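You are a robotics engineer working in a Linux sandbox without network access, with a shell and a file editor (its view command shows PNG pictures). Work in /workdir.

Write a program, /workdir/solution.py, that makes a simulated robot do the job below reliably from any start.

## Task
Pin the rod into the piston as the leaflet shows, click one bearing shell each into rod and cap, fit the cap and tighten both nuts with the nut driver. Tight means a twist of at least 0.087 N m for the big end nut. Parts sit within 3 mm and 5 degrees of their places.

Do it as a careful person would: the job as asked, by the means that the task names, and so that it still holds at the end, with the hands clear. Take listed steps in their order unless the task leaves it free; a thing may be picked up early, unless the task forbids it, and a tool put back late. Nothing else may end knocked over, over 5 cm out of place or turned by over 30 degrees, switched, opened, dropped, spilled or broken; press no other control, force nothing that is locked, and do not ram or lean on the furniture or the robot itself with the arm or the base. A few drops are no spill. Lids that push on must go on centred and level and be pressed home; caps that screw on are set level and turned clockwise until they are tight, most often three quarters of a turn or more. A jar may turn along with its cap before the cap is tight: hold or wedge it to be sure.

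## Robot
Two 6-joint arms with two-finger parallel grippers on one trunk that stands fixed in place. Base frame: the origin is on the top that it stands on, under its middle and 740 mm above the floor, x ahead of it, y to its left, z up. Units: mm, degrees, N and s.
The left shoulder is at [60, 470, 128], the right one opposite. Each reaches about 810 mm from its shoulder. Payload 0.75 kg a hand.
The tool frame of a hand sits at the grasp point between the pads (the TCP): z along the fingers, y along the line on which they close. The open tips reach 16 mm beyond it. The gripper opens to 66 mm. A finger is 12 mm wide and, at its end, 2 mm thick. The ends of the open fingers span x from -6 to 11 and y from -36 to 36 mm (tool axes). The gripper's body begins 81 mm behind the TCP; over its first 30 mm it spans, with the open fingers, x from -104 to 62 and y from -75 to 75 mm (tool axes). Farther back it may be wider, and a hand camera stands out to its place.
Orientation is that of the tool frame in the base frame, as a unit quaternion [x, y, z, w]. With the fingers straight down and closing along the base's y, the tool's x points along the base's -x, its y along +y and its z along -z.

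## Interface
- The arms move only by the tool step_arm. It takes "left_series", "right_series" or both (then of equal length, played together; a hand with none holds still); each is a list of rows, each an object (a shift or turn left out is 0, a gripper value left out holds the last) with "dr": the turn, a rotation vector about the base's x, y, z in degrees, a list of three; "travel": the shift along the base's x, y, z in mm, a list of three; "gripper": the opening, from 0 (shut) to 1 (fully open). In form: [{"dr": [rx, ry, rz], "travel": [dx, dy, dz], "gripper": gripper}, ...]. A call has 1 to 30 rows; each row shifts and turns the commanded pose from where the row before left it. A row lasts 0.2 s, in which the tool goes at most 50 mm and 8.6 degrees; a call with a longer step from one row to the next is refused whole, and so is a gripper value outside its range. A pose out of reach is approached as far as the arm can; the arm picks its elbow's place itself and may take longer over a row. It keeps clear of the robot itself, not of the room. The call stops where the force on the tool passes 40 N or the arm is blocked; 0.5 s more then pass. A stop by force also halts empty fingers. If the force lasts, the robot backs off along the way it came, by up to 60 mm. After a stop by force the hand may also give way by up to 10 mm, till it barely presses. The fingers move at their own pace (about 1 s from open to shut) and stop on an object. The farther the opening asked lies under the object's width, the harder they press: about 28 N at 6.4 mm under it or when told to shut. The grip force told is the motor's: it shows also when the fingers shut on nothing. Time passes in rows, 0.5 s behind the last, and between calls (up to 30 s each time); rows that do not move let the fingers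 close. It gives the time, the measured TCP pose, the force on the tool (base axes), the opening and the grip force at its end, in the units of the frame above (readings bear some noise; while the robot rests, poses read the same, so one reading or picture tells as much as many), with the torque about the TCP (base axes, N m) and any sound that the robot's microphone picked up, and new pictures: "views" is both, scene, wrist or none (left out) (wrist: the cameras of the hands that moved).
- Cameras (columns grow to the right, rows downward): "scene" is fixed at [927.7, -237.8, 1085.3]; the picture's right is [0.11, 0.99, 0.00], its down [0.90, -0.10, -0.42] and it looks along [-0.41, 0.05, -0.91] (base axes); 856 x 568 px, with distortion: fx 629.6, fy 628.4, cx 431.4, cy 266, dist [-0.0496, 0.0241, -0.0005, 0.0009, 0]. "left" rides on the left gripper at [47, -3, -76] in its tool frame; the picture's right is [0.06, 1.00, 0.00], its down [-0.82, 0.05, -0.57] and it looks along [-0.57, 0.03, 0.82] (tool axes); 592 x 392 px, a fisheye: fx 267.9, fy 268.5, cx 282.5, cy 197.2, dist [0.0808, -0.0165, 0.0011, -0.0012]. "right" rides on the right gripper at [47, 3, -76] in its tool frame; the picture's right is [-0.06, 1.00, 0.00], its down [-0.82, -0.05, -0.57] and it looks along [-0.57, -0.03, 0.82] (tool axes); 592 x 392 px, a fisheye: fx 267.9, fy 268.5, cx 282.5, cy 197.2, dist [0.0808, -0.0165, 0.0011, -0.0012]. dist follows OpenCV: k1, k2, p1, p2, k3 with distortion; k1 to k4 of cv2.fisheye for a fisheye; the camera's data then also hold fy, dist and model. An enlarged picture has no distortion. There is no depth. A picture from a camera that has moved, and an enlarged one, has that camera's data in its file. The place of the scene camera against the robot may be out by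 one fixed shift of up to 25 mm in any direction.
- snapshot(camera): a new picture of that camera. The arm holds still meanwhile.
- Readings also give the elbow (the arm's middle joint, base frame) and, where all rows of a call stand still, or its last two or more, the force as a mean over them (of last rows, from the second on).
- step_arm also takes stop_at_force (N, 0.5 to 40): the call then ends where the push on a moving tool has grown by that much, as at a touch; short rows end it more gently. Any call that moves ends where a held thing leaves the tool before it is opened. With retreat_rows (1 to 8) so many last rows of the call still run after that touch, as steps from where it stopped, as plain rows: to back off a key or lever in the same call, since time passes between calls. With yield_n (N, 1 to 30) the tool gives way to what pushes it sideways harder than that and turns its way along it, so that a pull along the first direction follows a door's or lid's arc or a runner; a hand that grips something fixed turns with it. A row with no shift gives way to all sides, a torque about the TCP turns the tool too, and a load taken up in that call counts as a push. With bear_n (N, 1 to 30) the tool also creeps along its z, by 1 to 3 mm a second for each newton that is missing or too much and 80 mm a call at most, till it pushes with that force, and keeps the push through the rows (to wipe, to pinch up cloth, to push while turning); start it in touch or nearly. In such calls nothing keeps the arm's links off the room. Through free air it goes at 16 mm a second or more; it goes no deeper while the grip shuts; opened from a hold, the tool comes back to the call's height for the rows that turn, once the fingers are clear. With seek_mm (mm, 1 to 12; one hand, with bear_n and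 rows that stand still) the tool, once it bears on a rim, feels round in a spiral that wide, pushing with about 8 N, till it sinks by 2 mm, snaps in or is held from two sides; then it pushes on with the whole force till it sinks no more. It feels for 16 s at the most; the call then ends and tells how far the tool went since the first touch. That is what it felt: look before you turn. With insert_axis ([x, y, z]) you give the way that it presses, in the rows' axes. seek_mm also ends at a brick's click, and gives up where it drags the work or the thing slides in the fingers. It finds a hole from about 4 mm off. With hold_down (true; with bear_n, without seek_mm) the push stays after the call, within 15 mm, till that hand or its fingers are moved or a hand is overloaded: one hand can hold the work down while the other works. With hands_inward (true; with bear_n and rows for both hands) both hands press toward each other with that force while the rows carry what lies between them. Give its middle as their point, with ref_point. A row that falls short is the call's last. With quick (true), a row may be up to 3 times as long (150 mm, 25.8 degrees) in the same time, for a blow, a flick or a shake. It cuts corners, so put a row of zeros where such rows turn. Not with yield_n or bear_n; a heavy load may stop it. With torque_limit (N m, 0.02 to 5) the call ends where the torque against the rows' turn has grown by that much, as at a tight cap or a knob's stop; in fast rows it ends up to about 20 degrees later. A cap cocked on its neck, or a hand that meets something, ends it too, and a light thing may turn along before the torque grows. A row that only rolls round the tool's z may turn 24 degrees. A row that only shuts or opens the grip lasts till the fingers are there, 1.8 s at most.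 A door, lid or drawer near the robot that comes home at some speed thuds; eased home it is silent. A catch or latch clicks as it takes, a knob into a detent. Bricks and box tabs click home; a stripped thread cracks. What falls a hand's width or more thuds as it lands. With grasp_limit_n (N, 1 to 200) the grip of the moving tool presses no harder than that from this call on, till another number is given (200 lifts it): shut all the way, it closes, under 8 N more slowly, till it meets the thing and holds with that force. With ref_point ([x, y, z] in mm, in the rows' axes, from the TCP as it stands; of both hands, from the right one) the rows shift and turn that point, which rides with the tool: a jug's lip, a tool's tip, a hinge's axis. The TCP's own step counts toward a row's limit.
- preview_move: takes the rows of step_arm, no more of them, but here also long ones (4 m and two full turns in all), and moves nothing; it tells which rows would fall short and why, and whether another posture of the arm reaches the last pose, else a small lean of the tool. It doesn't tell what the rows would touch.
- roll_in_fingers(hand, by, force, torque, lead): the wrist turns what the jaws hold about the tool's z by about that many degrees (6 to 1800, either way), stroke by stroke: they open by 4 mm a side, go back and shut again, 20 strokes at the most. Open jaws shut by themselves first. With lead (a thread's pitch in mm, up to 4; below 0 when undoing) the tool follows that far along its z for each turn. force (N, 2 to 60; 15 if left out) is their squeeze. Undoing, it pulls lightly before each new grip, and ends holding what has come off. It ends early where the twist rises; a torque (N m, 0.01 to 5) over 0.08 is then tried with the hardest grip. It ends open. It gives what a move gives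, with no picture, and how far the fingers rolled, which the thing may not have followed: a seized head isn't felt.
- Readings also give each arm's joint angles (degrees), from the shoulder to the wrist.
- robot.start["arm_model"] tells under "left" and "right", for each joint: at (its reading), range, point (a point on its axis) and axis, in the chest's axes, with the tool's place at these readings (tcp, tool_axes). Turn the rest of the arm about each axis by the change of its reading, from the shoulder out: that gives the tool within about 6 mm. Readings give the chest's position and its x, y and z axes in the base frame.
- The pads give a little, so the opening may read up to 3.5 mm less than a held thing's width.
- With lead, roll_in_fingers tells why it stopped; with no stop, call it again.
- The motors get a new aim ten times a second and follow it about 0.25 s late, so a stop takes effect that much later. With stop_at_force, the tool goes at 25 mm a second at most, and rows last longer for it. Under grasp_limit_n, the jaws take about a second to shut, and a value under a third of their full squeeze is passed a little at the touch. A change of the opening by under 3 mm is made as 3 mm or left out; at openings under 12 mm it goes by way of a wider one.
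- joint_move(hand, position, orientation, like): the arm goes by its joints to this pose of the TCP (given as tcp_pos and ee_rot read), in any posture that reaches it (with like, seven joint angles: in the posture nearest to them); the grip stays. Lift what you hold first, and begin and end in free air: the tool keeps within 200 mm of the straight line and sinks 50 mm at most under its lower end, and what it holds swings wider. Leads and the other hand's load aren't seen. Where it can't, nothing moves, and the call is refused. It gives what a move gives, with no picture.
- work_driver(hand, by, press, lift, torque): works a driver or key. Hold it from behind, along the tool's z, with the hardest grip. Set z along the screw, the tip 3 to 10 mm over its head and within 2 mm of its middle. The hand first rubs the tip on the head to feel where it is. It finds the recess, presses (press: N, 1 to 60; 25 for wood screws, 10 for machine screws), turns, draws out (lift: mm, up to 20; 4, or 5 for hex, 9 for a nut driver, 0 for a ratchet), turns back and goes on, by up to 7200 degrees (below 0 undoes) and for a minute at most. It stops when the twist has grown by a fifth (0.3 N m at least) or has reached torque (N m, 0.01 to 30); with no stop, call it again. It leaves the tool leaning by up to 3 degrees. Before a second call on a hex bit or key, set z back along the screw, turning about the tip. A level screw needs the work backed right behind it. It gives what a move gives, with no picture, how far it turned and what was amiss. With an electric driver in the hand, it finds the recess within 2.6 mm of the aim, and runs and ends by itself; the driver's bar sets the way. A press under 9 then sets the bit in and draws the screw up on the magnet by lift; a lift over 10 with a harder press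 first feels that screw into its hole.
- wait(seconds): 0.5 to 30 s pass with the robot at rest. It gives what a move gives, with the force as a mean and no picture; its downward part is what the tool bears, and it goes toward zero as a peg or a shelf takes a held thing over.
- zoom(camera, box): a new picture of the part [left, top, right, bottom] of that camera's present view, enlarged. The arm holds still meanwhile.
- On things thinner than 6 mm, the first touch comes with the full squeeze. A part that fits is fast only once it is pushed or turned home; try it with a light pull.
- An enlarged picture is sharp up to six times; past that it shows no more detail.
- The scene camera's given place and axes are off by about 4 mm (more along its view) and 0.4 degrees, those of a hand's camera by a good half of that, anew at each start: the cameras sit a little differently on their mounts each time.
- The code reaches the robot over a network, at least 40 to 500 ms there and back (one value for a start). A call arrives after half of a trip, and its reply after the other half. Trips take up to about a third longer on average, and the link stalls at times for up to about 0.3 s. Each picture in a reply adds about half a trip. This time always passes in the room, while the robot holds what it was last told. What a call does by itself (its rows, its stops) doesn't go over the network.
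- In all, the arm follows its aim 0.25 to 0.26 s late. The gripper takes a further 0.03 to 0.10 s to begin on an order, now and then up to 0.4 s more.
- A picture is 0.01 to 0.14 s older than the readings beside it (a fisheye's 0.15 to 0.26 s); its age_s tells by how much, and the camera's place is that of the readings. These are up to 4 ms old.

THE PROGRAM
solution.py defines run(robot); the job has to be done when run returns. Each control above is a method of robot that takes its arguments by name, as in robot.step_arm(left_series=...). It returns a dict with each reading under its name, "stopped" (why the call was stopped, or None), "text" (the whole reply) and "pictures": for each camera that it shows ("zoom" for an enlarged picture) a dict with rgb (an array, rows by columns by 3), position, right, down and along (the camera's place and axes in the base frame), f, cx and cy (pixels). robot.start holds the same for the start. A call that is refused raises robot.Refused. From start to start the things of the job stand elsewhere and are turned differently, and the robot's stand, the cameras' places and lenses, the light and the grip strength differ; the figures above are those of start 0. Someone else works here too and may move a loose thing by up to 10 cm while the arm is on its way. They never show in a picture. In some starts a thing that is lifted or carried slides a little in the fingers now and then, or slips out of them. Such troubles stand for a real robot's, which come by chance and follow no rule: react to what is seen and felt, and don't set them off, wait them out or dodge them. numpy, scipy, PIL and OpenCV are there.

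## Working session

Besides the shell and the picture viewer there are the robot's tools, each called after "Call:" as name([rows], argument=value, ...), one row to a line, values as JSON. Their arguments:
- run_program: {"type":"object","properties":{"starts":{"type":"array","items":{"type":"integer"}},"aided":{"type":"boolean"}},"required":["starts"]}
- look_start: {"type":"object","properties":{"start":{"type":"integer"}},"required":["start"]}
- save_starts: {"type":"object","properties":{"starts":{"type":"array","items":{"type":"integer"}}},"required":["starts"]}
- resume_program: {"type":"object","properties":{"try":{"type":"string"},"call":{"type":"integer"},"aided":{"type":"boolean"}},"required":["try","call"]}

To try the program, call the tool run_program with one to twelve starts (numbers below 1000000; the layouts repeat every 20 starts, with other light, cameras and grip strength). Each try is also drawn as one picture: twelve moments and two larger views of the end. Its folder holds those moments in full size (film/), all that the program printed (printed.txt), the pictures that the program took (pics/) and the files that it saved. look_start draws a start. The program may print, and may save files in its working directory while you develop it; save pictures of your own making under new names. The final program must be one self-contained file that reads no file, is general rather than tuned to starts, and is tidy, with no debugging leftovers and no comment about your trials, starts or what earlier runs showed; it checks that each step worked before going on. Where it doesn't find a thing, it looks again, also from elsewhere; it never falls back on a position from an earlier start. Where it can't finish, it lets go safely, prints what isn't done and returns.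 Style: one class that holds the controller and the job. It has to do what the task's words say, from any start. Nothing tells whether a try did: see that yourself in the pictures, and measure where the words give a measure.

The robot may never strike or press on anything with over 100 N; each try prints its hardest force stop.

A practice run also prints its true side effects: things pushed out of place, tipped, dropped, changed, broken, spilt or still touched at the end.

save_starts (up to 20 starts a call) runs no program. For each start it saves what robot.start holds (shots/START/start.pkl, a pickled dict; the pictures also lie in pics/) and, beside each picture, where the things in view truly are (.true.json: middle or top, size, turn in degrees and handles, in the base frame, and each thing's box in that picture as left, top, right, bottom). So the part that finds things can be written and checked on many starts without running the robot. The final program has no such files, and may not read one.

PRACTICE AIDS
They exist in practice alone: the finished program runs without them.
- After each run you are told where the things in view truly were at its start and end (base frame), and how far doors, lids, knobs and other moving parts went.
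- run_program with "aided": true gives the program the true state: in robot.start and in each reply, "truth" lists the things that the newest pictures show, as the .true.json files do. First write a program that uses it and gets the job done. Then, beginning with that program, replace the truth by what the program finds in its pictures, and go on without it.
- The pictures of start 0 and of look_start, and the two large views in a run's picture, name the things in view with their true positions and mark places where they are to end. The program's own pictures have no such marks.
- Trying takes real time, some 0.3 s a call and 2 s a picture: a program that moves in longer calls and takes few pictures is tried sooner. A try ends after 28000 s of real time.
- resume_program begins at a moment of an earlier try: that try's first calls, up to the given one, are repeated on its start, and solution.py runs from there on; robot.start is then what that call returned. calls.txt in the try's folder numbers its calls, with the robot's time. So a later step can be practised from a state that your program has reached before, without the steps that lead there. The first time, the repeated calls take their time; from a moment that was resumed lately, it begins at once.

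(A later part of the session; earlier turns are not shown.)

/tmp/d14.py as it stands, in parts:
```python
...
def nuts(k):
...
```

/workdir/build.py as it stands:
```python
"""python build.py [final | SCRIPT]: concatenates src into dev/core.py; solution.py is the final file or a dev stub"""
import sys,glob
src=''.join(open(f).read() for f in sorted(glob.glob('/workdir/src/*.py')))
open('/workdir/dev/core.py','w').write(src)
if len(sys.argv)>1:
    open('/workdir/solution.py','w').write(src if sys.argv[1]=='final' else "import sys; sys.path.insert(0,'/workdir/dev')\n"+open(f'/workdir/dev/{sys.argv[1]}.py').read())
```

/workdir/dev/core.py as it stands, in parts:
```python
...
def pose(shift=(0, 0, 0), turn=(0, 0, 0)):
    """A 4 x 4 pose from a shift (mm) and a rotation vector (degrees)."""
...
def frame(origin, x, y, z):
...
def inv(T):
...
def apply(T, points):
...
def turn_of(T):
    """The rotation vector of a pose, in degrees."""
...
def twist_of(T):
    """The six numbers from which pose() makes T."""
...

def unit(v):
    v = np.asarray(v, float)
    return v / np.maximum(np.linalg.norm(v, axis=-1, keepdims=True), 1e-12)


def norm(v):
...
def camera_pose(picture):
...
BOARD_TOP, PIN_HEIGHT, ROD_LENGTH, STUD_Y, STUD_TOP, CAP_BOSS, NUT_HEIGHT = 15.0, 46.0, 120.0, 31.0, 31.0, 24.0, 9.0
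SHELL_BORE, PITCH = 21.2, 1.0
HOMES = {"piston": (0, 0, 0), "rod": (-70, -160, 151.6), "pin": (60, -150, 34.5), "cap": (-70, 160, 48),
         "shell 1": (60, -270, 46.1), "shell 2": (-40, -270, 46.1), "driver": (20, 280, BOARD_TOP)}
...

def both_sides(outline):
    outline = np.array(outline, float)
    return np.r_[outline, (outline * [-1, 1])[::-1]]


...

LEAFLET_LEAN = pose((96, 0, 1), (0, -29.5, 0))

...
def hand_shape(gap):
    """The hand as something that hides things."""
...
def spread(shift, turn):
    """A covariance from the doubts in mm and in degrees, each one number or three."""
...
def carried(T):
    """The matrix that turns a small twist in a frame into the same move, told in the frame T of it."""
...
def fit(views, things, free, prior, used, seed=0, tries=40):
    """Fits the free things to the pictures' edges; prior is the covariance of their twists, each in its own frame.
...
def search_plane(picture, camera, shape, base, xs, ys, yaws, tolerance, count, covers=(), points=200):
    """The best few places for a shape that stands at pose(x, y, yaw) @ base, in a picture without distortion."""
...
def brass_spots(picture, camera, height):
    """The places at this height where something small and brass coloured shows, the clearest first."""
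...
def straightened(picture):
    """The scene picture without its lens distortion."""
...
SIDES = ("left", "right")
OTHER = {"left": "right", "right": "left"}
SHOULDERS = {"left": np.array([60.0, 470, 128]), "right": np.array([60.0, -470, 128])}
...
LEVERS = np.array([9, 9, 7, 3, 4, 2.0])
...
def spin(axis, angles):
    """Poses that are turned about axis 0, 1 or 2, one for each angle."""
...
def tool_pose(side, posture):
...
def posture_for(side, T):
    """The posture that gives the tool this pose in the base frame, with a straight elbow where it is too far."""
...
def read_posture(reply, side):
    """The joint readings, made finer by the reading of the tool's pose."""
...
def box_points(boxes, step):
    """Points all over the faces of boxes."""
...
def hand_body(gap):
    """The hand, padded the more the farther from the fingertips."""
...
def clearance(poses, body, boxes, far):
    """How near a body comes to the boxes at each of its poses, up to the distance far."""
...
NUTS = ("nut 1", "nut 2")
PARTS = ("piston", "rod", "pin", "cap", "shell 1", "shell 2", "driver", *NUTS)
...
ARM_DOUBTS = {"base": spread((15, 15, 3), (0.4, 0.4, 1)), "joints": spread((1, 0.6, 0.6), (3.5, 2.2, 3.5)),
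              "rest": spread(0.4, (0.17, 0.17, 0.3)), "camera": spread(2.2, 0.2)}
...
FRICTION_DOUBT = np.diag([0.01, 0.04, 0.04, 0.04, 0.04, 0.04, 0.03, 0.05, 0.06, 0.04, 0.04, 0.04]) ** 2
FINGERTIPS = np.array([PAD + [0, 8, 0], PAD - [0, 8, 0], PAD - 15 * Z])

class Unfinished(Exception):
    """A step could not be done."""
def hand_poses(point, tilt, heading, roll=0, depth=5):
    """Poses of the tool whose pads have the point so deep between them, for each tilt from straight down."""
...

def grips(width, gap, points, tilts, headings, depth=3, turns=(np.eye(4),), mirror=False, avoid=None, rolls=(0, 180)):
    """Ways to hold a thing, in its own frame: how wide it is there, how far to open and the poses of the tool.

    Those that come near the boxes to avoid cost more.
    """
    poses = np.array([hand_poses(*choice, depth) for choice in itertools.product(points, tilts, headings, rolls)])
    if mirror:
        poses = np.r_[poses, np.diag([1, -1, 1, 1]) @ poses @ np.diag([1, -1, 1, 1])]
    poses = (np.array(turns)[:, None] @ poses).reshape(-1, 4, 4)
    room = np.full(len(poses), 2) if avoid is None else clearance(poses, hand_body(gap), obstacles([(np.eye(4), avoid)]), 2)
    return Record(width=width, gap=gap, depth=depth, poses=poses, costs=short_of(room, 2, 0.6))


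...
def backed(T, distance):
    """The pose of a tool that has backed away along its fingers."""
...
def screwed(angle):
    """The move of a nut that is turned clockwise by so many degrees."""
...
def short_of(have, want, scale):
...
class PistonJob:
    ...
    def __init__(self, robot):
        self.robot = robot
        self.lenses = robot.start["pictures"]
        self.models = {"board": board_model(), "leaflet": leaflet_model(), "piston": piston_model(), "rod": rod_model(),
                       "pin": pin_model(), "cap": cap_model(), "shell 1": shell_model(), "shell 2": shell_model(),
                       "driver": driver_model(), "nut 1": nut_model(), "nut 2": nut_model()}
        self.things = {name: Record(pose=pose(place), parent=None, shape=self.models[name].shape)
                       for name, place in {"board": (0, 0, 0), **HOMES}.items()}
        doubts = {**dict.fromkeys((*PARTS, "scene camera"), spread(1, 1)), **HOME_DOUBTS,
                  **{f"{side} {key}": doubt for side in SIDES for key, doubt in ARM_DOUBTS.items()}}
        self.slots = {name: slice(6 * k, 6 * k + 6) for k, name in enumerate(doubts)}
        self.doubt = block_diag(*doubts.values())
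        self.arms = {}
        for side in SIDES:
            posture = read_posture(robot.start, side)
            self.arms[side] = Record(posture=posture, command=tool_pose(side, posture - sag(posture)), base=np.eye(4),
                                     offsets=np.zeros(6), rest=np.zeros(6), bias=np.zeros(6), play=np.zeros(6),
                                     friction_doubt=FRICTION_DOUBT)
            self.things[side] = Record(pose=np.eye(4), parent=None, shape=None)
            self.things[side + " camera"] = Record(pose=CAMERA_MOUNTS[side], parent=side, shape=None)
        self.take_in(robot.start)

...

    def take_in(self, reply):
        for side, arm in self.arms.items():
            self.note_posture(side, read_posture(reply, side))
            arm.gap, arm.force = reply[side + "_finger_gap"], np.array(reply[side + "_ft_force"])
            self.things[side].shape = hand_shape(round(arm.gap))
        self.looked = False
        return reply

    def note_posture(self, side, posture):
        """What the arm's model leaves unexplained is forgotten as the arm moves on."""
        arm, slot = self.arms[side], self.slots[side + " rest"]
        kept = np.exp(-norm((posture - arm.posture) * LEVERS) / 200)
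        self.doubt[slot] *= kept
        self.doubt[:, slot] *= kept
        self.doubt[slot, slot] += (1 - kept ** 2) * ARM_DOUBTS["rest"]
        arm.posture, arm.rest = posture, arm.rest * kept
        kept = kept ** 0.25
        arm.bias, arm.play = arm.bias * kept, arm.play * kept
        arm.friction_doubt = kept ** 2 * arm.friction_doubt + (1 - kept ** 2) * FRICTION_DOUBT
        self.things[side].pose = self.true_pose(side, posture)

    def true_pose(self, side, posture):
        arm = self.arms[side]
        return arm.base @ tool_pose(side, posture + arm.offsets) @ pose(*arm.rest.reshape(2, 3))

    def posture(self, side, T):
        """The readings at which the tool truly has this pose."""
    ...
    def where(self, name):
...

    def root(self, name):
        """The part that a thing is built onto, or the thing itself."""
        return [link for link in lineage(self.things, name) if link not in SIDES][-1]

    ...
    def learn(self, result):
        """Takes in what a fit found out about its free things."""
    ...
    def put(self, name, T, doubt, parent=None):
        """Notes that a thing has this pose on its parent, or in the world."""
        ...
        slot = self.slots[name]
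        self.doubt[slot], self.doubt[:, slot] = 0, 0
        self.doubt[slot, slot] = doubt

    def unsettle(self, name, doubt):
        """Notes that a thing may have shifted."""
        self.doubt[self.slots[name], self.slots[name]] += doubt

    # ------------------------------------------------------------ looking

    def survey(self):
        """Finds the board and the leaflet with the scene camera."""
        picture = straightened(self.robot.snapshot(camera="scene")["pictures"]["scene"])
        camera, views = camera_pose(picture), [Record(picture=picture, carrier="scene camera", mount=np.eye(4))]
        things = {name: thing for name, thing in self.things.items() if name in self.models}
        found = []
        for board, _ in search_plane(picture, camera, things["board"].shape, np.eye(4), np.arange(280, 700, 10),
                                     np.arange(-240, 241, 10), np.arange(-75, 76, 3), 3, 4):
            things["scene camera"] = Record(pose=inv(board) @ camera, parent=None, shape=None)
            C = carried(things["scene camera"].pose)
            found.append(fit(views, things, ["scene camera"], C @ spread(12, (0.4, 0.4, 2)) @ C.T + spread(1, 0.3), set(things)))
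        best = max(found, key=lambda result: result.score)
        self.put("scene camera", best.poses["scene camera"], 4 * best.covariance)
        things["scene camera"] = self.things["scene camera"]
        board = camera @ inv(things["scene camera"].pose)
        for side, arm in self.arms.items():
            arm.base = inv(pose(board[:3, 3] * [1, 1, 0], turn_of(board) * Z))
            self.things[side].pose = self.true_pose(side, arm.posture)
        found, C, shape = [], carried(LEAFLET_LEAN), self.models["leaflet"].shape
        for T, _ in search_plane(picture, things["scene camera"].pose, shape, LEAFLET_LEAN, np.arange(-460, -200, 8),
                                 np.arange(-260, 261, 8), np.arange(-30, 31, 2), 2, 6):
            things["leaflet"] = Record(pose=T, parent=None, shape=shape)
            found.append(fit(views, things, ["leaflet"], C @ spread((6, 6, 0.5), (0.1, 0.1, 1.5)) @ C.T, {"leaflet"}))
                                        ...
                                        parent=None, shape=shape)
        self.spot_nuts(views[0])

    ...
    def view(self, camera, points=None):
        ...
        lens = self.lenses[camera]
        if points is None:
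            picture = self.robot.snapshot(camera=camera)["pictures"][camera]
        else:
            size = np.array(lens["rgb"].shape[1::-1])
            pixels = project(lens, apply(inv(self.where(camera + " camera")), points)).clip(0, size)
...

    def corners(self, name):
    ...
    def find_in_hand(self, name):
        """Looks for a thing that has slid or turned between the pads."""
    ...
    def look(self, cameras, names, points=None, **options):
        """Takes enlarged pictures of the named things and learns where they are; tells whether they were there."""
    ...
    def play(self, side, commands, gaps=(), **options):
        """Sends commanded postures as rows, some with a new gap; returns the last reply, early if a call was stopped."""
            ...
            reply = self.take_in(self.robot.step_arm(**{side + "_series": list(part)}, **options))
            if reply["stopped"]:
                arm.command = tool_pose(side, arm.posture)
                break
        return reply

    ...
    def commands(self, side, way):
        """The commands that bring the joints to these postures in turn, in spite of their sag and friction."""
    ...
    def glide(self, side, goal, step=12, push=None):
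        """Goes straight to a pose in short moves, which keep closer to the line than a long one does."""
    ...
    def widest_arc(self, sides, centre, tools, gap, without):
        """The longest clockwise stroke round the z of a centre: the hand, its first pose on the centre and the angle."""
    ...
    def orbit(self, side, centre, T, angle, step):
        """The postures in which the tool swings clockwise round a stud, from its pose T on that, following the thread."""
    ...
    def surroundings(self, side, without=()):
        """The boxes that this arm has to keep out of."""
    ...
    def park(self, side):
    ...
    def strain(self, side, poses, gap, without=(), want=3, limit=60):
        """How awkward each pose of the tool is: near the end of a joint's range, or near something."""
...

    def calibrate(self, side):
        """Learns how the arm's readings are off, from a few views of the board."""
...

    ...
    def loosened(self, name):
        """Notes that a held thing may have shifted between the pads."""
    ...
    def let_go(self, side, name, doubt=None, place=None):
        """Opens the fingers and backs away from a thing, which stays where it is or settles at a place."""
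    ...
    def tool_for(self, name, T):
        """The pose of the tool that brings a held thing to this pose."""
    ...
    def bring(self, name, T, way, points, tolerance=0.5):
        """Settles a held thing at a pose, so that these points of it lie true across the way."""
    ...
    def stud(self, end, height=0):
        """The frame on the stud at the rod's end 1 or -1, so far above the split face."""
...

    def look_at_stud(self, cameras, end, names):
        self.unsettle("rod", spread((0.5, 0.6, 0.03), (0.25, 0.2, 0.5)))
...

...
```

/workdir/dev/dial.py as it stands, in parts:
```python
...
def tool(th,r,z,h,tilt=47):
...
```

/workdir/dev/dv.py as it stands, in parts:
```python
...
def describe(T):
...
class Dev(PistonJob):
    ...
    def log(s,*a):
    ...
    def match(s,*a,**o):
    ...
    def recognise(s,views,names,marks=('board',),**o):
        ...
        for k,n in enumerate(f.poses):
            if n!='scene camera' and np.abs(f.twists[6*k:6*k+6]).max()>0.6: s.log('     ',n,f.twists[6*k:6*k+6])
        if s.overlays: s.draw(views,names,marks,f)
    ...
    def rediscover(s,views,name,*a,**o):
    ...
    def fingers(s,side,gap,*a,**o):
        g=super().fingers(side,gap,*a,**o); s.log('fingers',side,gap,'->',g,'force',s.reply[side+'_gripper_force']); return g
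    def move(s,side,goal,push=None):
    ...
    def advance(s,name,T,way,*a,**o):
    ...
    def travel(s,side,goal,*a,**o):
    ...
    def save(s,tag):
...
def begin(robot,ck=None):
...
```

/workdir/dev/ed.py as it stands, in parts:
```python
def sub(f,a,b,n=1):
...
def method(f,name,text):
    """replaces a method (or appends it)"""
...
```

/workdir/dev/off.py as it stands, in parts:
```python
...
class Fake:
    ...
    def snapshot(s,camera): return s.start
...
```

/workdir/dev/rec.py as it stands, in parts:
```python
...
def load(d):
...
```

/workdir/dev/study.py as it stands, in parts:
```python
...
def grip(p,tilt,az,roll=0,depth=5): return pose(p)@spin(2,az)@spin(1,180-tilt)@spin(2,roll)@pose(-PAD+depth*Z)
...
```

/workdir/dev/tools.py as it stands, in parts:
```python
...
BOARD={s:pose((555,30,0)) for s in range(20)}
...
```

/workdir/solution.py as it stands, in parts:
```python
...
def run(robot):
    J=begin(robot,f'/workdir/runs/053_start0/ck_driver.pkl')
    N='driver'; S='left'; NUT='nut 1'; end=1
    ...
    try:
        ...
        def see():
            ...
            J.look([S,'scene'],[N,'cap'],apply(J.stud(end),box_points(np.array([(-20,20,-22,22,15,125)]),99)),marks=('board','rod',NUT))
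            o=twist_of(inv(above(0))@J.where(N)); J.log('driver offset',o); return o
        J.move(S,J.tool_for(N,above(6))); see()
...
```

View /workdir/pics/m.png

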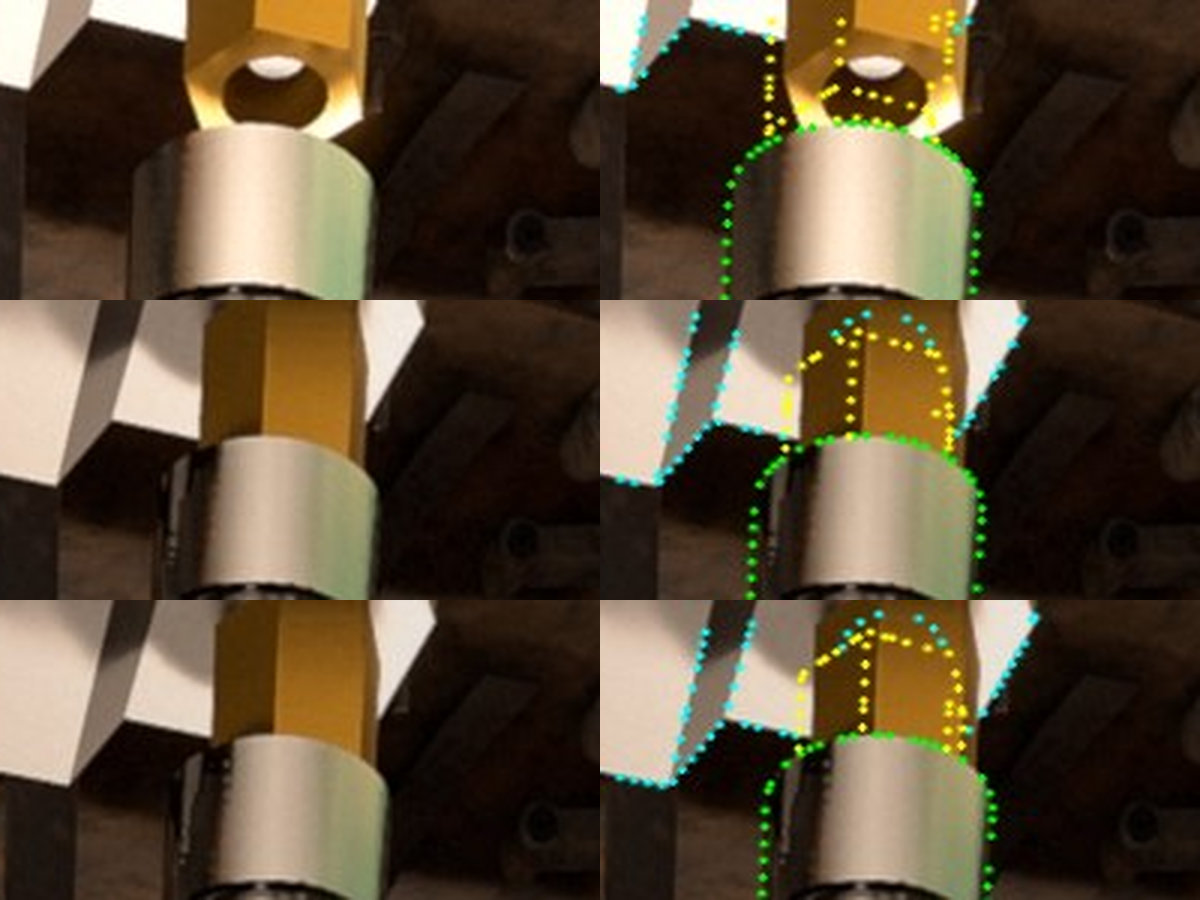

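```bash
cd /workdir
cd dev; python - <<'E'
from ed import *
sub('e','''        arm, slot = self.arms[side], self.slots[side + " rest"]
        kept = np.exp(-norm((posture - arm.posture) * LEVERS) / 200)
        self.doubt[slot] *= kept
        self.doubt[:, slot] *= kept
        self.doubt[slot, slot] += (1 - kept ** 2) * ARM_DOUBTS["rest"]
''','''        arm = self.arms[side]
        kept = np.exp(-norm((posture - arm.posture) * LEVERS) / 200)
        self.forget(side + " rest", kept, ARM_DOUBTS["rest"])
''')
sub('e','''    def true_pose(self, side, posture):''','''    def forget(self, name, kept, doubt):
        slot = self.slots[name]
        self.doubt[slot] *= kept
        self.doubt[:, slot] *= kept
        self.doubt[slot, slot] += (1 - kept ** 2) * doubt

    def true_pose(self, side, posture):''')
sub('e','''    # ------------------------------------------------------------ looking
''','''    def rattle(self, name, place, doubt, kept):
        """Notes that a thing may have shifted within its play round a place, or that place turned by half a turn."""
        T = self.things[name].pose
        place = place @ spin(2, 180 * (T[:3, 0] @ place[:3, 0] < 0))
        self.things[name].pose = place @ pose(*kept * twist_of(inv(place) @ T).reshape(2, 3))
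        self.forget(name, kept, doubt)

    # ------------------------------------------------------------ looking
''')
method('g','look_at_stud','''
    def look_at_stud(self, cameras, end, names, kept=0.7):
        """Looks at the named things on a stud; kept tells how much of the rod's last known lean is still good."""
        self.rattle("rod", pose(SPLIT_FACE * Z), spread((0.9, 0.9, 0.15), (0.4, 0.4, 0.8)), kept)
        self.rattle("cap", pose(0.2 * Z) @ spin(0, 180), spread((0.25, 0.25, 0.3), (0.4, 0.2, 0.3)), kept)
        box = box_points(np.array([(-20, 20, -22, 22, -5, 125 if "driver" in names else 46)]), 999)
        return self.look(cameras, [*names, "cap"], apply(self.stud(end) @ pose(-8 * end * Y), box), marks=("board", "rod"))
''')
sub('m','SHELL_BORE, PITCH = 21.2, 1.0','SHELL_BORE, SPLIT_FACE, PITCH = 21.2, 165.3, 1.0')
E
cat > x4.py <<'E'
from dv import *
import traceback,re
def run(robot):
    J=begin(robot,f'/workdir/runs/053_start0/ck_driver.pkl')
    N='driver'; S='left'; NUT='nut 1'; end=1
    def rel(): return twist_of(inv(J.stud(end))@J.where(N))
    try:
        J.move(S,pose(-4*Z)@J.things[S].pose); J.loosened(N)
        for s in SIDES: J.unsettle(s+' base',spread(0.7,0.05))
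        J.unsettle('scene camera',spread(0.7,0.05))
        J.put(NUT,pose((0,31,24.3),0*Z),spread((0.1,0.1,0.3),(0.2,0.2,3)),'rod')
        J.look_at_stud([S,'scene'],end,[N],0)
        now=rel()[5]; yaw=now+(turn_of(J.things[NUT].pose)[2]+30-now+30)%60-30
        J.log('yaw',now,yaw)
        def above(h,turn=0): return J.stud(end,J.things[NUT].pose[2,3]+NUT_HEIGHT+h)@spin(2,yaw+turn)
        def see(names,kept):
            if kept<0.8: J.loosened(N)
            J.look_at_stud([S,'scene'],end,names,kept)
            o=twist_of(inv(above(0))@J.where(N)); J.log('driver offset',o,'rod',twist_of(J.where('rod')),'nut',twist_of(J.things[NUT].pose)); return o
        for attempt in range(7):
            J.move(S,J.tool_for(N,above(4.5))); see([N,NUT],0.7)
            J.bring(N,above(1.8),-Z,[(0,0,0)],0.35)
            see([N,NUT],0.95)
            J.advance(N,above(-4),-Z)
            o=see([N],0.7)
            if o[2]<-2: break
            if attempt%2:
                for turn in (10,-10,-20):
                    J.advance(N,above(-3,turn),-Z,1)
                o=see([N],0.7)
                if o[2]<-2: break
        else: return
        J.advance(N,above(-9.5),-Z); o=see([N],0.7); J.save('seated')
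        if o[2]>-6: return
        J.let_go(S,N,spread(0.7,1.5))
        J.put(N,inv(J.where('rod'))@J.where(N),spread(0.7,1.5),'rod')
        def watch(tag,yawd=8):
            J.unsettle(N,spread((0.2,0.2,0.3),(1.5,1.5,yawd)))
            ok=J.look_at_stud([S,'scene'],end,[N],0.5)
            J.log(tag,'driver',rel(),'rod',J.where('rod')[:3,3])
            if J.last_fit.match[N][0]<0.4: raise Unfinished('lost')
        watch('free')
        _,T,angle=J.widest_arc([S],J.stud(end,CAP_BOSS+1),hand_poses((0,0,55),(55,60,65),0,0,9),44,[N])
        J.log('arc',angle,describe(T)); angle=min(angle,90)
        def centre(): return J.stud(end,rel()[2])
        def stroke(T,angle,force,step=17,quick=True,**o):
            way=J.orbit(S,centre(),T,angle,step)
            way=np.r_[way,way[-2::-1],[J.posture(S,centre()@T)]]
            out,back=np.split(J.commands(S,way),2)
            r=J.play(S,[posture_for(S,J.arms[S].command),*out],{0:20},quick=quick,grasp_limit_n=force,**o)
            J.log('   stroke',angle,force,'gap',r[S+'_finger_gap'],'gf',r[S+'_gripper_force'],'M',r[S+'_moment'],'F',r[S+'_ft_force'],'t',r['t'])
            if r[S+'_finger_gap']<25: raise Unfinished('lost')
            J.play(S,[posture_for(S,J.arms[S].command),*back],{0:44},quick=True,grasp_limit_n=200)
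            P=J.things[N].pose; J.things[N].pose=pose((0,31,P[2,3]))@screwed(angle)@spin(2,turn_of(P)[2])
        Tb=spin(2,-angle)@T
        J.travel(S,backed(centre()@Tb,35),gap=44); watch('near'); J.glide(S,centre()@Tb); watch('at')
        for k in range(3):
            for _ in range(1 if k==0 else 3): stroke(Tb,-angle,8)
            watch('undone')
        J.play(S,J.commands(S,J.orbit(S,centre(),Tb,-angle,17)*1),quick=True)
        J.move(S,centre()@T); J.save('raised')
        for _ in range(5): stroke(T,angle,8)
        watch('down')
        for _ in range(6):
            stroke(T,angle,8); watch('one',15)
        J.save('tight')
    except Exception: J.log(traceback.format_exc()[-700:])
E
cd ..; python build.py x4
```

```text
(no output)
```

Call:
resume_program(try="053_start0", call=493)

```text
start 0: the program ran to its end; ended at 1025 s after 85 calls; force stops 0; side effects: none; picture: runs/055_start0/film.png
truly, at the start (base frame, mm): forged piston rod middle [485.0, -130.0, 100.0], turned 90.0 degrees; wrist pin middle [615.0, -120.0, 35.0], turned 90.0 degrees; big end cap middle [485.0, 190.0, 34.0], turned 90.0 degrees; bearing shell middle [615.0, -240.0, 35.0], turned 90.0 degrees; bearing shell middle [515.0, -240.0, 35.0], turned 90.0 degrees; big end nut middle [395.0, 108.0, 20.0], turned 117.0 degrees; big end nut middle [457.0, 264.0, 20.0], turned -54.0 degrees; mailer leaflet middle [233.0, -860.0, 173.0], turned 90.0 degrees; piston leaflet middle [243.0, -34.0, 133.0], turned 90.0 degrees; stubby nut driver middle [575.0, 310.0, 64.0], turned 90.0 degrees; piston parts board middle [535.0, 30.0, 81.0], turned 90.0 degrees; slipper piston middle [555.0, 30.0, 41.0], turned 90.0 degrees; cylinder head leaflet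 middle [27.0, -860.0, 173.0], turned 90.0 degrees
truly, at the end (base frame, mm): forged piston rod middle [552.0, 34.0, 113.0], turned 90.0 degrees; big end cap middle [552.0, 35.0, 180.0], turned 91.0 degrees; bearing shell middle [552.0, 35.0, 177.0], turned 90.0 degrees; bearing shell middle [552.0, 35.0, 154.0], turned 90.0 degrees; big end nut middle [552.0, 67.0, 193.0], turned -10.0 degrees; stubby nut driver middle [552.0, 68.0, 239.0], turned 51.0 degrees; slipper piston middle [552.0, 33.0, 41.0], turned -90.0 degrees; piston parts board middle [531.0, 34.0, 81.0], turned 90.0 degrees; piston leaflet middle [243.0, -34.0, 133.0], turned 90.0 degrees
checkpoint seated call 511 t 864
checkpoint raised call 546 t 944
```

```bash
cd /workdir; cut -c1-220 runs/055_start0/log.txt | grep -v "^\[[0-9]* t[0-9]*\]       " | head -120
```

```text
[496 t849] look left scene ok rod:0.96/197 cap:0.95/403 board:0.86/609 driver:0.78/268 0.2s
[496 t849] yaw 79.37518481799282 90.0
[499 t852] look left scene ok cap:0.94/390 nut 1:0.80/67 board:0.87/608 driver:0.81/279 rod:0.92/182 0.3s
[499 t852] driver offset [-0.41  0.38  4.    0.28 -0.14  0.32] rod [  0.97  -0.38 165.31  -0.02   0.07  -0.07] nut [-0.04 31.01 24.23 -0.01 -0.02  0.26]
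[503 t859] settle left 0.18 in 4
[505 t859] look left scene ok cap:0.95/417 nut 1:0.94/64 board:0.87/608 driver:0.79/268 rod:0.93/186 0.1s
[505 t859] driver offset [-0.03 -0.02  1.56  0.02  0.1   0.42] rod [  0.96  -0.38 165.33  -0.03   0.04  -0.08] nut [-0.05 31.01 24.21 -0.02 -0.03  0.33]
[506 t862] advance driver to [  1.03  30.64 194.52] short -0.7 off [-0.23  0.08 -0.75  0.06  0.02  0.24]
[508 t862] look left scene ok rod:0.93/190 cap:0.97/483 board:0.88/608 driver:0.80/270 0.2s
[508 t862] driver offset [ 0.11  0.15 -4.58  0.04  0.2   0.43] rod [  0.97  -0.7  165.28   0.12   0.04  -0.08] nut [-0.04 31.   24.23 -0.02 -0.03  0.33]
[509 t864] advance driver to [  1.03  30.25 189.08] short 1.5 off [-0.17 -0.23  1.55 -0.21  0.11 -0.03]
[511 t864] look left scene ok rod:0.93/194 cap:0.97/521 board:0.88/617 driver:0.78/261 0.2s
[511 t864] driver offset [ 0.14  0.05 -8.09 -0.32  0.05  0.03] rod [  1.25  -0.78 165.33   0.16   0.15  -0.14] nut [-0.04 31.   24.25 -0.02 -0.02  0.32]
[511 t864] checkpoint seated
[513 t868] fingers left 44 -> 43.8 force 0.1
[516 t869] look left scene ok cap:0.96/535 rod:0.92/233 board:0.85/605 driver:0.80/281 0.2s
[516 t869] free driver [-0.18  0.2  25.16 -0.13 -0.04 89.34] rod [  1.06   1.27 165.32]
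[516 t869] arc 100.0 tilt 60 head 10 x [-0.49 -0.09 -0.87] at [-4. -1. 61.]
[517 t878] travel left tilt 61 head -80 x [-0.08  0.48 -0.87] at [ -7.  68. 268.] 0.2s
[519 t878] look left scene ok rod:0.93/290 cap:0.91/547 board:0.88/1066 driver:0.82/285 0.3s
[519 t878] near driver [-0.18  0.14 25.26 -0.08  0.05 91.55] rod [  0.97   1.3  165.33]
[524 t883] look left scene ok rod:0.88/259 cap:0.92/517 board:0.90/968 driver:0.86/295 0.2s
[524 t883] at driver [-0.19  0.1  25.34 -0.01  0.05 91.49] rod [  0.94   1.33 165.25]
[525 t889]    stroke -90 8 gap 28.0 gf 7.0 M [-0.17, 0.05, -0.18] F [-6.8, 12.6, -2.1] t 888.7
[528 t892] look left scene ok rod:0.89/264 cap:0.92/517 board:0.91/988 driver:0.86/288 0.3s
[528 t892] undone driver [  -0.13    0.07   25.45    0.02   -0.15 -174.22] rod [  0.81   1.33 165.24]
[529 t898]    stroke -90 8 gap 31.2 gf 8.0 M [-0.08, 0.1, -0.04] F [-0.5, 2.0, 1.8] t 897.6
[531 t905]    stroke -90 8 gap 27.6 gf 7.8 M [-0.13, -0.09, -0.26] F [-8.7, 13.5, -2.4] t 905.4
[533 t912]    stroke -90 8 gap 31.4 gf 5.9 M [-0.14, 0.0, -0.23] F [-8.3, 13.3, 0.5] t 912.4
[536 t916] look left scene ok rod:0.88/248 cap:0.89/489 board:0.90/993 driver:0.82/287 0.3s
[536 t916] undone driver [-0.06  0.05 26.21 -0.05  0.16 94.64] rod [  0.67   1.34 165.24]
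[537 t921]    stroke -90 8 gap 27.6 gf 6.8 M [-0.08, -0.05, -0.16] F [-8.0, 12.2, -3.1] t 921.1
[539 t928]    stroke -90 8 gap 31.4 gf 7.4 M [-0.16, 0.04, -0.17] F [-9.1, 12.1, -3.0] t 928.2
[541 t936]    stroke -90 8 gap 27.4 gf 7.4 M [-0.12, 0.01, -0.19] F [-8.8, 12.2, -0.6] t 935.6
[544 t939] look left scene ok rod:0.86/255 cap:0.88/498 board:0.91/997 driver:0.83/280 0.3s
[544 t939] undone driver [-0.05  0.06 26.97 -0.12  0.02  9.22] rod [  0.62   1.33 165.25]
[546 t944] checkpoint raised
[547 t948]    stroke 90 8 gap 27.4 gf 7.8 M [0.03, -0.16, 0.14] F [-11.9, 4.2, -0.2] t 948.2
[549 t955]    stroke 90 8 gap 31.6 gf 6.0 M [0.06, -0.18, 0.17] F [-11.0, 5.6, -0.5] t 955.2
[551 t962]    stroke 90 8 gap 27.6 gf 5.5 M [0.05, -0.13, 0.18] F [-11.7, 5.4, 0.3] t 962.5
[553 t969]    stroke 90 8 gap 31.4 gf 7.1 M [0.0, -0.19, 0.18] F [-10.1, 4.2, 0.3] t 969.4
[555 t977]    stroke 90 8 gap 27.6 gf 7.0 M [0.03, -0.13, 0.12] F [-11.6, 4.7, -1.1] t 976.6
[558 t980] look left scene ok rod:0.92/242 cap:0.94/591 board:0.88/622 driver:0.76/256 0.3s
[558 t980] down driver [ -0.03   0.11  25.73   0.01  -0.01 -80.35] rod [  0.72   1.37 165.23]
[559 t985]    stroke 90 8 gap 31.6 gf 4.8 M [0.07, -0.19, 0.17] F [-10.2, 5.3, 0.4] t 984.9
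[562 t988] look left scene ok rod:0.90/237 cap:0.94/594 board:0.88/620 driver:0.80/273 0.2s
[562 t988] one driver [  -0.05    0.09   25.47    0.05   -0.1  -167.08] rod [  0.7    1.38 165.21]
[563 t994]    stroke 90 8 gap 27.6 gf 5.2 M [0.06, -0.17, 0.15] F [-11.4, 3.3, -0.1] t 993.6
[566 t997] look left scene ok rod:0.91/242 cap:0.93/616 board:0.88/625 driver:0.77/268 0.2s
[566 t997] one driver [-0.05  0.1  25.21 -0.08  0.01 98.64] rod [  0.74   1.38 165.21]
[567 t1002]    stroke 90 8 gap 31.6 gf 5.8 M [0.05, -0.18, 0.15] F [-10.5, 4.1, 0.3] t 1001.9
[570 t1005] look left scene ok rod:0.92/242 cap:0.94/597 board:0.88/616 driver:0.84/285 0.2s
[570 t1005] one driver [-0.01  0.09 25.02 -0.09 -0.04 12.74] rod [  0.81   1.38 165.18]
[571 t1011]    stroke 90 8 gap 29.2 gf 5.6 M [-0.04, -0.11, 0.29] F [-9.0, 0.8, 0.2] t 1010.7
[574 t1014] look left scene ok rod:0.94/241 cap:0.94/616 board:0.87/618 driver:0.72/266 1.3s
[574 t1014] one driver [ -0.04   0.12  24.82   0.03  -0.13 -96.91] rod [  1.2    1.39 165.21]
[575 t1021]    stroke 90 8 gap 27.2 gf 7.2 M [0.0, -0.21, 0.27] F [-11.2, 2.8, -1.0] t 1020.8
[578 t1024] look left scene FAIL rod:0.29/73 cap:0.32/198 board:0.09/67 driver:0.25/83 1.2s
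[578 t1024] look left scene FAIL rod:0.45/135 cap:0.94/595 board:0.09/64 driver:0.38/136 2.1s
[578 t1024] one driver [ -0.     0.    24.57  -0.     0.   173.09] rod [  0.6    0.7  165.26]
[578 t1024] Traceback (most recent call last):
  File "solution.py", line 66, in run
    stroke(T,angle,8); watch('one',15)
                       ~~~~~^^^^^^^^^^
  File "solution.py", line 42, in watch
    if J.last_fit.match[N][0]<0.4: raise Unfinished('lost')
                                   ^^^^^^^^^^^^^^^^^^^^^^^^
core.Unfinished: lost
```

```bash
cd /workdir
mkdir -p old; cp -r src old/src_055
cd dev; python - <<'E'
from ed import *
# ---- constants, grips
sub('m','SHELL_BORE, SPLIT_FACE, PITCH = 21.2, 165.3, 1.0','SHELL_BORE, SPLIT_FACE, PITCH, SOCKET_DEPTH, HOLDER_DEPTH = 21.2, 165.3, 1.0, 8.1, 30.0')
sub('m','''def both_sides(outline):''','''def ground_at(place):
    """The height of the board or the table under a place."""
    return BOARD_TOP * (abs(place[0] + 20) < 150 and abs(place[1]) < 340)


def both_sides(outline):''')
sub('a','''def unit(v):''','''def flattened(T):
    """The part of a pose that is a slide over the table."""
    return pose((*T[:2, 3], 0), np.degrees(np.arctan2(T[1, 0], T[0, 0])) * Z)


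def unit(v):''')
sub('e','''def grips(width, gap, points, tilts, headings, depth=3, turns=(np.eye(4),), mirror=False, avoid=None, rolls=(0, 180)):
    """Ways to hold a thing, in its own frame: how wide it is there, how far to open and the poses of the tool.
''','''def grips(width, gap, points, tilts, headings, depth=3, turns=(np.eye(4),), mirror=False, avoid=None, rolls=(0, 180),
          force=200):
    """Ways to hold a thing, in its own frame: how wide it is there, how far to open and the poses of the tool.
''')
sub('e','''    return Record(width=width, gap=gap, depth=depth, poses=poses, costs=short_of(room, 2, 0.6))
''','''    return Record(width=width, gap=gap, depth=depth, force=force, poses=poses, costs=short_of(room, 2, 0.6))


def only(grip, poses, costs):
    """The same kind of grip at just these poses."""
    return Record(**dict(vars(grip), poses=poses, costs=costs))


def handling(name, boxes):
    """How a part is handled: the grips that can put it in its place, and the relay grips that get it into one of those.

    A part with an upright pose is stood on the board in between; the others pass from hand to hand, leaning so far.
    """
    lean, upright = 180, None
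    if name == "piston":
        final = relays = [grips(4.2, 13, [(-16.8, -28.3, 63.6)], (44, 46, 48, 50), [-29], turns=HALVES, mirror=True)]
        upright = pose(-BOARD_TOP * Z)
    elif name == "rod":
        final = [grips(21.5, 30, [(0, 0, z) for z in (-56, -63, -70)], range(45, 86, 5), (0, 180), avoid=boxes)]
        relays, lean = [grips(20, 32, [(0, 0, -33)], range(0, 61, 5), (90, -90), depth=4, avoid=boxes)], 10
    elif name == "pin":
        final = [grips(18, 25, [(23.5, 0, 0)], range(20, 56, 5), [180], 4, spin(0, range(0, 360, 30)))]
        relays, lean = [grips(18, 25, [(x, 0, 0) for x in (0, 2, 4)], range(5, 36, 5), [0], 4, spin(0, range(-10, 26, 5)))], 90
    elif name == "cap":
        final = relays = [grips(20, 30, [(0, -28.5, -12)], range(0, 141, 5), [90], turns=HALVES, avoid=boxes)]
    elif name == "driver":
        final = [grips(30.5, 44, [(0, 0, 52), (0, 0, 58)], (55, 60, 65), [0], 9, spin(2, range(0, 360, 30)), rolls=[0], force=14)]
        relays, lean = [grips(30.5, 44, [(0, 0, 54), (0, 0, 84)], range(50, 81, 10), [0], 9, SIXTHS, force=14)], 40
    elif name in NUTS:
        final = [grips(10, 18, [(0, 0, 7)], (44, 46, 48), [90], 2, SIXTHS, rolls=[0])]
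        relays, upright = [grips(10, 18, [(0, 0, 7)], range(0, 46, 5), [90], 2, SIXTHS)], np.eye(4)
    else:
        final = [grips(20.4, 30, [(0, -21.1, 0.2)], range(0, 76, 5), [90], turns=HALVES),
                 grips(47, 53, [(x, 0, 0.5) for x in (-4, -8)], range(10, 61, 5), [0], turns=HALVES)]
        relays, lean = final[:1], 60
    return Record(final=final, relays=relays, lean=lean, upright=upright)
''')
sub('e','''FINGERTIPS = np''','''HALVES, SIXTHS = spin(2, [0, 180]), spin(2, range(0, 360, 60))
FINGERTIPS = np''')
sub('e','''        self.things = {name: Record(pose=pose(place), parent=None, shape=self.models[name].shape)
                       for name, place in {"board": (0, 0, 0), **HOMES}.items()}
''','''        self.handling = {name: handling(name, self.models[name].boxes) for name in PARTS}
        self.things = {name: Record(pose=pose(place), parent=None, shape=self.models[name].shape)
                       for name, place in {"board": (0, 0, 0), **HOMES}.items()}
        self.lost, self.clicks = set(), 0
''')
sub('e','''friction_doubt=FRICTION_DOUBT)
            self.things[side] =''','''friction_doubt=FRICTION_DOUBT, grip=None)
            self.things[side] =''')
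method('e','take_in','''
    def take_in(self, reply):
        """Notes the readings of a reply, and whether the fingers still hold what they took."""
        self.looked = False
        self.clicks += "snap" in (reply.get("heard") or "")
        for side, arm in self.arms.items():
            self.note_posture(side, read_posture(reply, side))
            arm.gap = reply[side + "_finger_gap"]
            self.things[side].shape = hand_shape(round(arm.gap))
            if reply.get("stopped") and np.abs(arm.posture - posture_for(side, arm.command)).max() > 3:
                arm.command = tool_pose(side, arm.posture)
        for side, arm in self.arms.items():
            name = self.load(side)
            if name and arm.gap < 0.45 * arm.grip.width:
                self.put(name, self.where(name), spread(1, 1))
                self.miss_thing(name, "slipped out of the fingers")
        return reply

    def miss_thing(self, name, how):
        self.lost.add(name)
        raise Unfinished(f"the {name} {how}")
''')
sub('e','''    def root(self, name):''','''    def load(self, side):
        """The part that a hand's fingers hold, or None."""
        return next((name for name in PARTS if name in self.things and self.things[name].parent == side), None)

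    def offset(self, name, T):
        """The shift and the turn by which a thing is off a pose, in that pose's axes."""
        return twist_of(inv(T) @ self.where(name)).reshape(2, 3)

    def root(self, name):''')
sub('e','''    def rattle(self''','''    def jolt(self, shift, turn):
        """Notes that the board may have slid, which moves both arms and the scene camera in its frame."""
        rows = np.zeros((len(self.doubt), 6))
        rows[self.slots["scene camera"]] = carried(self.where("scene camera"))
        for side, arm in self.arms.items():
            rows[self.slots[side + " base"]] = carried(arm.base)
        self.doubt += rows @ spread((shift, shift, 0), (0, 0, turn)) @ rows.T

    def rattle(self''')
method('e','survey','''
    def find_board(self, view):
        """Searches the whole scene picture for the board."""
        camera, before = camera_pose(view.picture), self.things.get("scene camera")
        things = {name: self.things[name] for name in ("board", *HOMES) if name == "board" or not before}
        found = []
        for board, _ in search_plane(view.picture, camera, things["board"].shape, np.eye(4), np.arange(280, 700, 10),
                                     np.arange(-240, 241, 10), np.arange(-75, 76, 3), 3, 4):
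            things["scene camera"] = Record(pose=inv(board) @ camera, parent=None, shape=None)
            C = carried(things["scene camera"].pose)
            found.append(fit([view], things, ["scene camera"], C @ spread(12, (0.4, 0.4, 2)) @ C.T + spread(1, 0.3), set(things)))
        best = max(found, key=lambda result: result.score)
        if best.match["board"][0] < 0.4:
            raise Unfinished("the parts board is not to be seen")
        slide = flattened(best.poses["scene camera"] @ inv(before.pose if before else camera))
        for side, arm in self.arms.items():
            arm.base = slide @ arm.base
            self.things[side].pose = self.true_pose(side, arm.posture)
        if before:
            before.pose = slide @ before.pose
        else:
            self.put("scene camera", best.poses["scene camera"], 4 * best.covariance)

    def follow_board(self):
        """Learns from the scene camera how far the board has slid."""
        view = self.view("scene")
        self.jolt(5, 1)
        result = self.match([view], (), ("board",), 3)
        if result.share < 0.55:
            self.find_board(view)
            result = self.match([view], (), ("board",), 3)
        self.learn(result)
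        self.recognise([self.view("scene", box_points(np.array([(-90, 90, -170, 170, 0, 160)]), 999))], (), least=0.5)

    def find_leaflet(self, view):
        """Finds the leaflet, which stands where the elbows pass."""
        things = {name: self.things[name] for name in ("board", "scene camera")}
        found, C, shape = [], carried(LEAFLET_LEAN), self.models["leaflet"].shape
        for T, _ in search_plane(view.picture, self.where("scene camera"), shape, LEAFLET_LEAN, np.arange(-500, -180, 8),
                                 np.arange(-300, 301, 8), np.arange(-40, 41, 2), 2, 6):
            things["leaflet"] = Record(pose=T, parent=None, shape=shape)
            found.append(fit([view], things, ["leaflet"], C @ spread((6, 6, 0.5), (0.1, 0.1, 1.5)) @ C.T, {"leaflet"}))
        T = max(found, key=lambda result: result.score).poses["leaflet"]
        self.things["leaflet"] = Record(pose=inv(self.where("scene camera")) @ T, parent="scene camera", shape=shape)
''')
method('e','spot_nuts','''
    def nut_spots(self, view, known):
        """The places where a view shows brass, the clearest first, but not that of the known nuts."""
        camera = self.where(view.carrier)
        spots = [(score, place) for ground in (BOARD_TOP, 0) for score, place in brass_spots(view.picture, camera, ground + 5)
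                 if score > 0.3 and ground_at(place) == ground]
        taken, places = [self.where(name)[:3, 3] for name in known], []
        for _, place in sorted(spots, key=lambda spot: -spot[0]):
            if all(norm(np.cross(unit(place - camera[:3, 3]), other - place)) > 22 for other in taken + places):
                places.append(place - 5 * Z)
        return places

    def spot_nuts(self, view):
        """Notes roughly where the nuts lie that are not known yet."""
        missing = [name for name in NUTS if name not in self.things]
        for name, place in zip(missing, missing and self.nut_spots(view, set(NUTS) - set(missing))):
            self.put(name, pose(place), spread((3, 3, 0.1), (0.1, 0.1, 15)))
''')
sub('e','''            picture = self.robot.snapshot(camera=camera)["pictures"][camera]
''','''            picture = self.robot.snapshot(camera=camera)["pictures"][camera]
            picture = straightened(picture) if camera == "scene" else picture
''')
method('e','look','''
    def look(self, cameras, names, points=None, marks=("board",), turns=()):
        """Takes enlarged pictures of the named things and learns where they are; tells whether they were there.

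        The first of them may also have turned about its z by one of the turns.
        """
        if self.looked:
            self.take_in(self.robot.wait(seconds=0.5))
        self.looked = True
        points = np.concatenate([self.corners(name) for name in names]) if points is None else points
        views = [self.view(camera, points) for camera in cameras]
        self.find_turn(views, names, marks, turns)
        astray = self.recognise(views, names, marks)
        if not astray:
            return True
        self.follow_board()
        for name in set(map(self.root, astray)):
            if self.things[name].parent in SIDES:
                self.find_in_hand(name)
            else:
                self.unsettle(name, spread(1.2, 1.5))
        self.find_turn(views, names, marks, turns)
        return not self.recognise(views, names, marks)

    def find_turn(self, views, names, marks, turns):
        """Gives the first of the named things that one of the turns about its z which suits the views best."""
        thing, scores = self.things[names[0]], {}
        T = thing.pose
        for turn in turns:
            thing.pose = T @ spin(2, turn)
            scores[turn] = self.match(views, names, marks, 1).score
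        thing.pose = T @ spin(2, max(scores, key=scores.get, default=0))

    def search(self, view, name, place, reach):
        """Looks in a view for a part that rests on the board or the table within reach of a place."""
        camera, shape, step = self.where(view.carrier), self.models[name].shape, reach / 22
        xs, ys = place[:2, None] + np.arange(-22, 23) * step
        tolerance = int(np.clip(round(0.5 * step * view.picture["f"] / norm(camera[:3, 3] - place)), 1, 6))
        found = []
        for ground in {ground_at((x, y)) for x in xs[::11] for y in ys[::11]}:
            for rest, period in RESTS[name.split()[0]]:
                size = np.linalg.norm(apply(rest, shape.points)[:, :2], axis=1).max()
                yaws = np.arange(0, period, np.clip(np.degrees(step / size), 3, 10))
                found += [(score, T) for T, score in search_plane(view.picture, camera, shape, pose(ground * Z) @ rest,
                                                                  xs, ys, yaws, tolerance, 4) if ground_at(T[:3, 3]) == ground]

        def doubt(T):
            C = carried(pose(turn=turn_of(T)))
            return C @ spread((step + 0.7, step + 0.7, 0.2), (0.3, 0.3, 5)) @ C.T

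        return self.rediscover([view], name, [T for _, T in sorted(found, key=lambda pair: -pair[0])[:8]], doubt, least=0.7)
''')
sub('e','''            if reply["stopped"]:
                arm.command = tool_pose(side, arm.posture)
                break''','''            if reply["stopped"]:
                arm.command = tool_pose(side, arm.posture)
                break''')
method('e','stroke','''
    def stroke(self, side, centre, T, angle, force, wide):
        """Shuts the fingers, swings them round a stud, opens them and swings back; returns their gap while shut."""
        way = self.orbit(side, centre, T, angle, 17)
        way = np.r_[way, way[-2::-1], [self.posture(side, centre @ T)]]
        out, back = np.split(self.commands(side, way), 2)
        arm = self.arms[side]
        self.play(side, [posture_for(side, arm.command), *out], {0: 20}, quick=True, grasp_limit_n=force)
        gap = arm.gap
        self.play(side, [posture_for(side, arm.command), *back], {0: wide}, quick=True, grasp_limit_n=200)
        return gap
''')
method('e','calibrate','''
    def viewpoint(self, side, spot, distance, swing=0, roll=0):
        """A pose from which a hand's camera sees a spot, and how awkward it is."""
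        dice, out = np.random.default_rng(1), spot - apply(self.arms[side].base, SHOULDERS[side])
        heading = np.degrees(np.arctan2(out[1], out[0])) + swing + dice.normal(0, 12, 200)
        poses = hand_poses(spot, dice.uniform(15, 60, 200), heading, roll) @ pose((distance / 3, 0, -distance))
        cost = self.strain(side, poses, 66) + short_of(clearance(poses, hand_body(66), self.surroundings(side), 45), 45, 8)
        return poses[cost.argmin()], cost.min()

    def look_over(self, spot, distance):
        """Brings a free hand's camera to where it sees a spot; returns the hand, or None if neither gets there."""
        choices = [(*self.viewpoint(side, spot, distance, swing), side)
                   for side in SIDES if not self.load(side) for swing in (0, -40, 40)]
        T, cost, side = min(choices, key=lambda choice: choice[1])
        if cost < 30:
            self.park(OTHER[side])
            self.travel(side, T, gap=66, margin=30)
            self.take_in(self.robot.wait(seconds=0.5))
            return side

    def calibrate(self, side):
        """Learns how the arm's readings are off, from a few views of the board."""
        spot = np.array([-20, 60 if side == "left" else -60, 70])
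        for distance, swing, roll in ((230, 0, 0), (200, 35, 30), (170, -35, -30), (150, 0, 0)):
            self.travel(side, self.viewpoint(side, spot, distance, swing, roll)[0], margin=35)
            view = self.view(side)
            self.recognise([view], (), ("board", *HOMES))
            self.spot_nuts(view)
        self.park(side)
''')
sub('m','''LEAFLET_LEAN =''','''RESTS = {"nut": [(np.eye(4), 60)]}
LEAFLET_LEAN =''')
E
grep -n "\.force\b" ../src/*.py dv.py | head
```

```text
dv.py:49:        if push is not None and np.any(push): s.log('   push',push,'miss',s.miss(side,goal,PAD),'at',apply(s.things[side].pose,PAD),'F',a.force)
```

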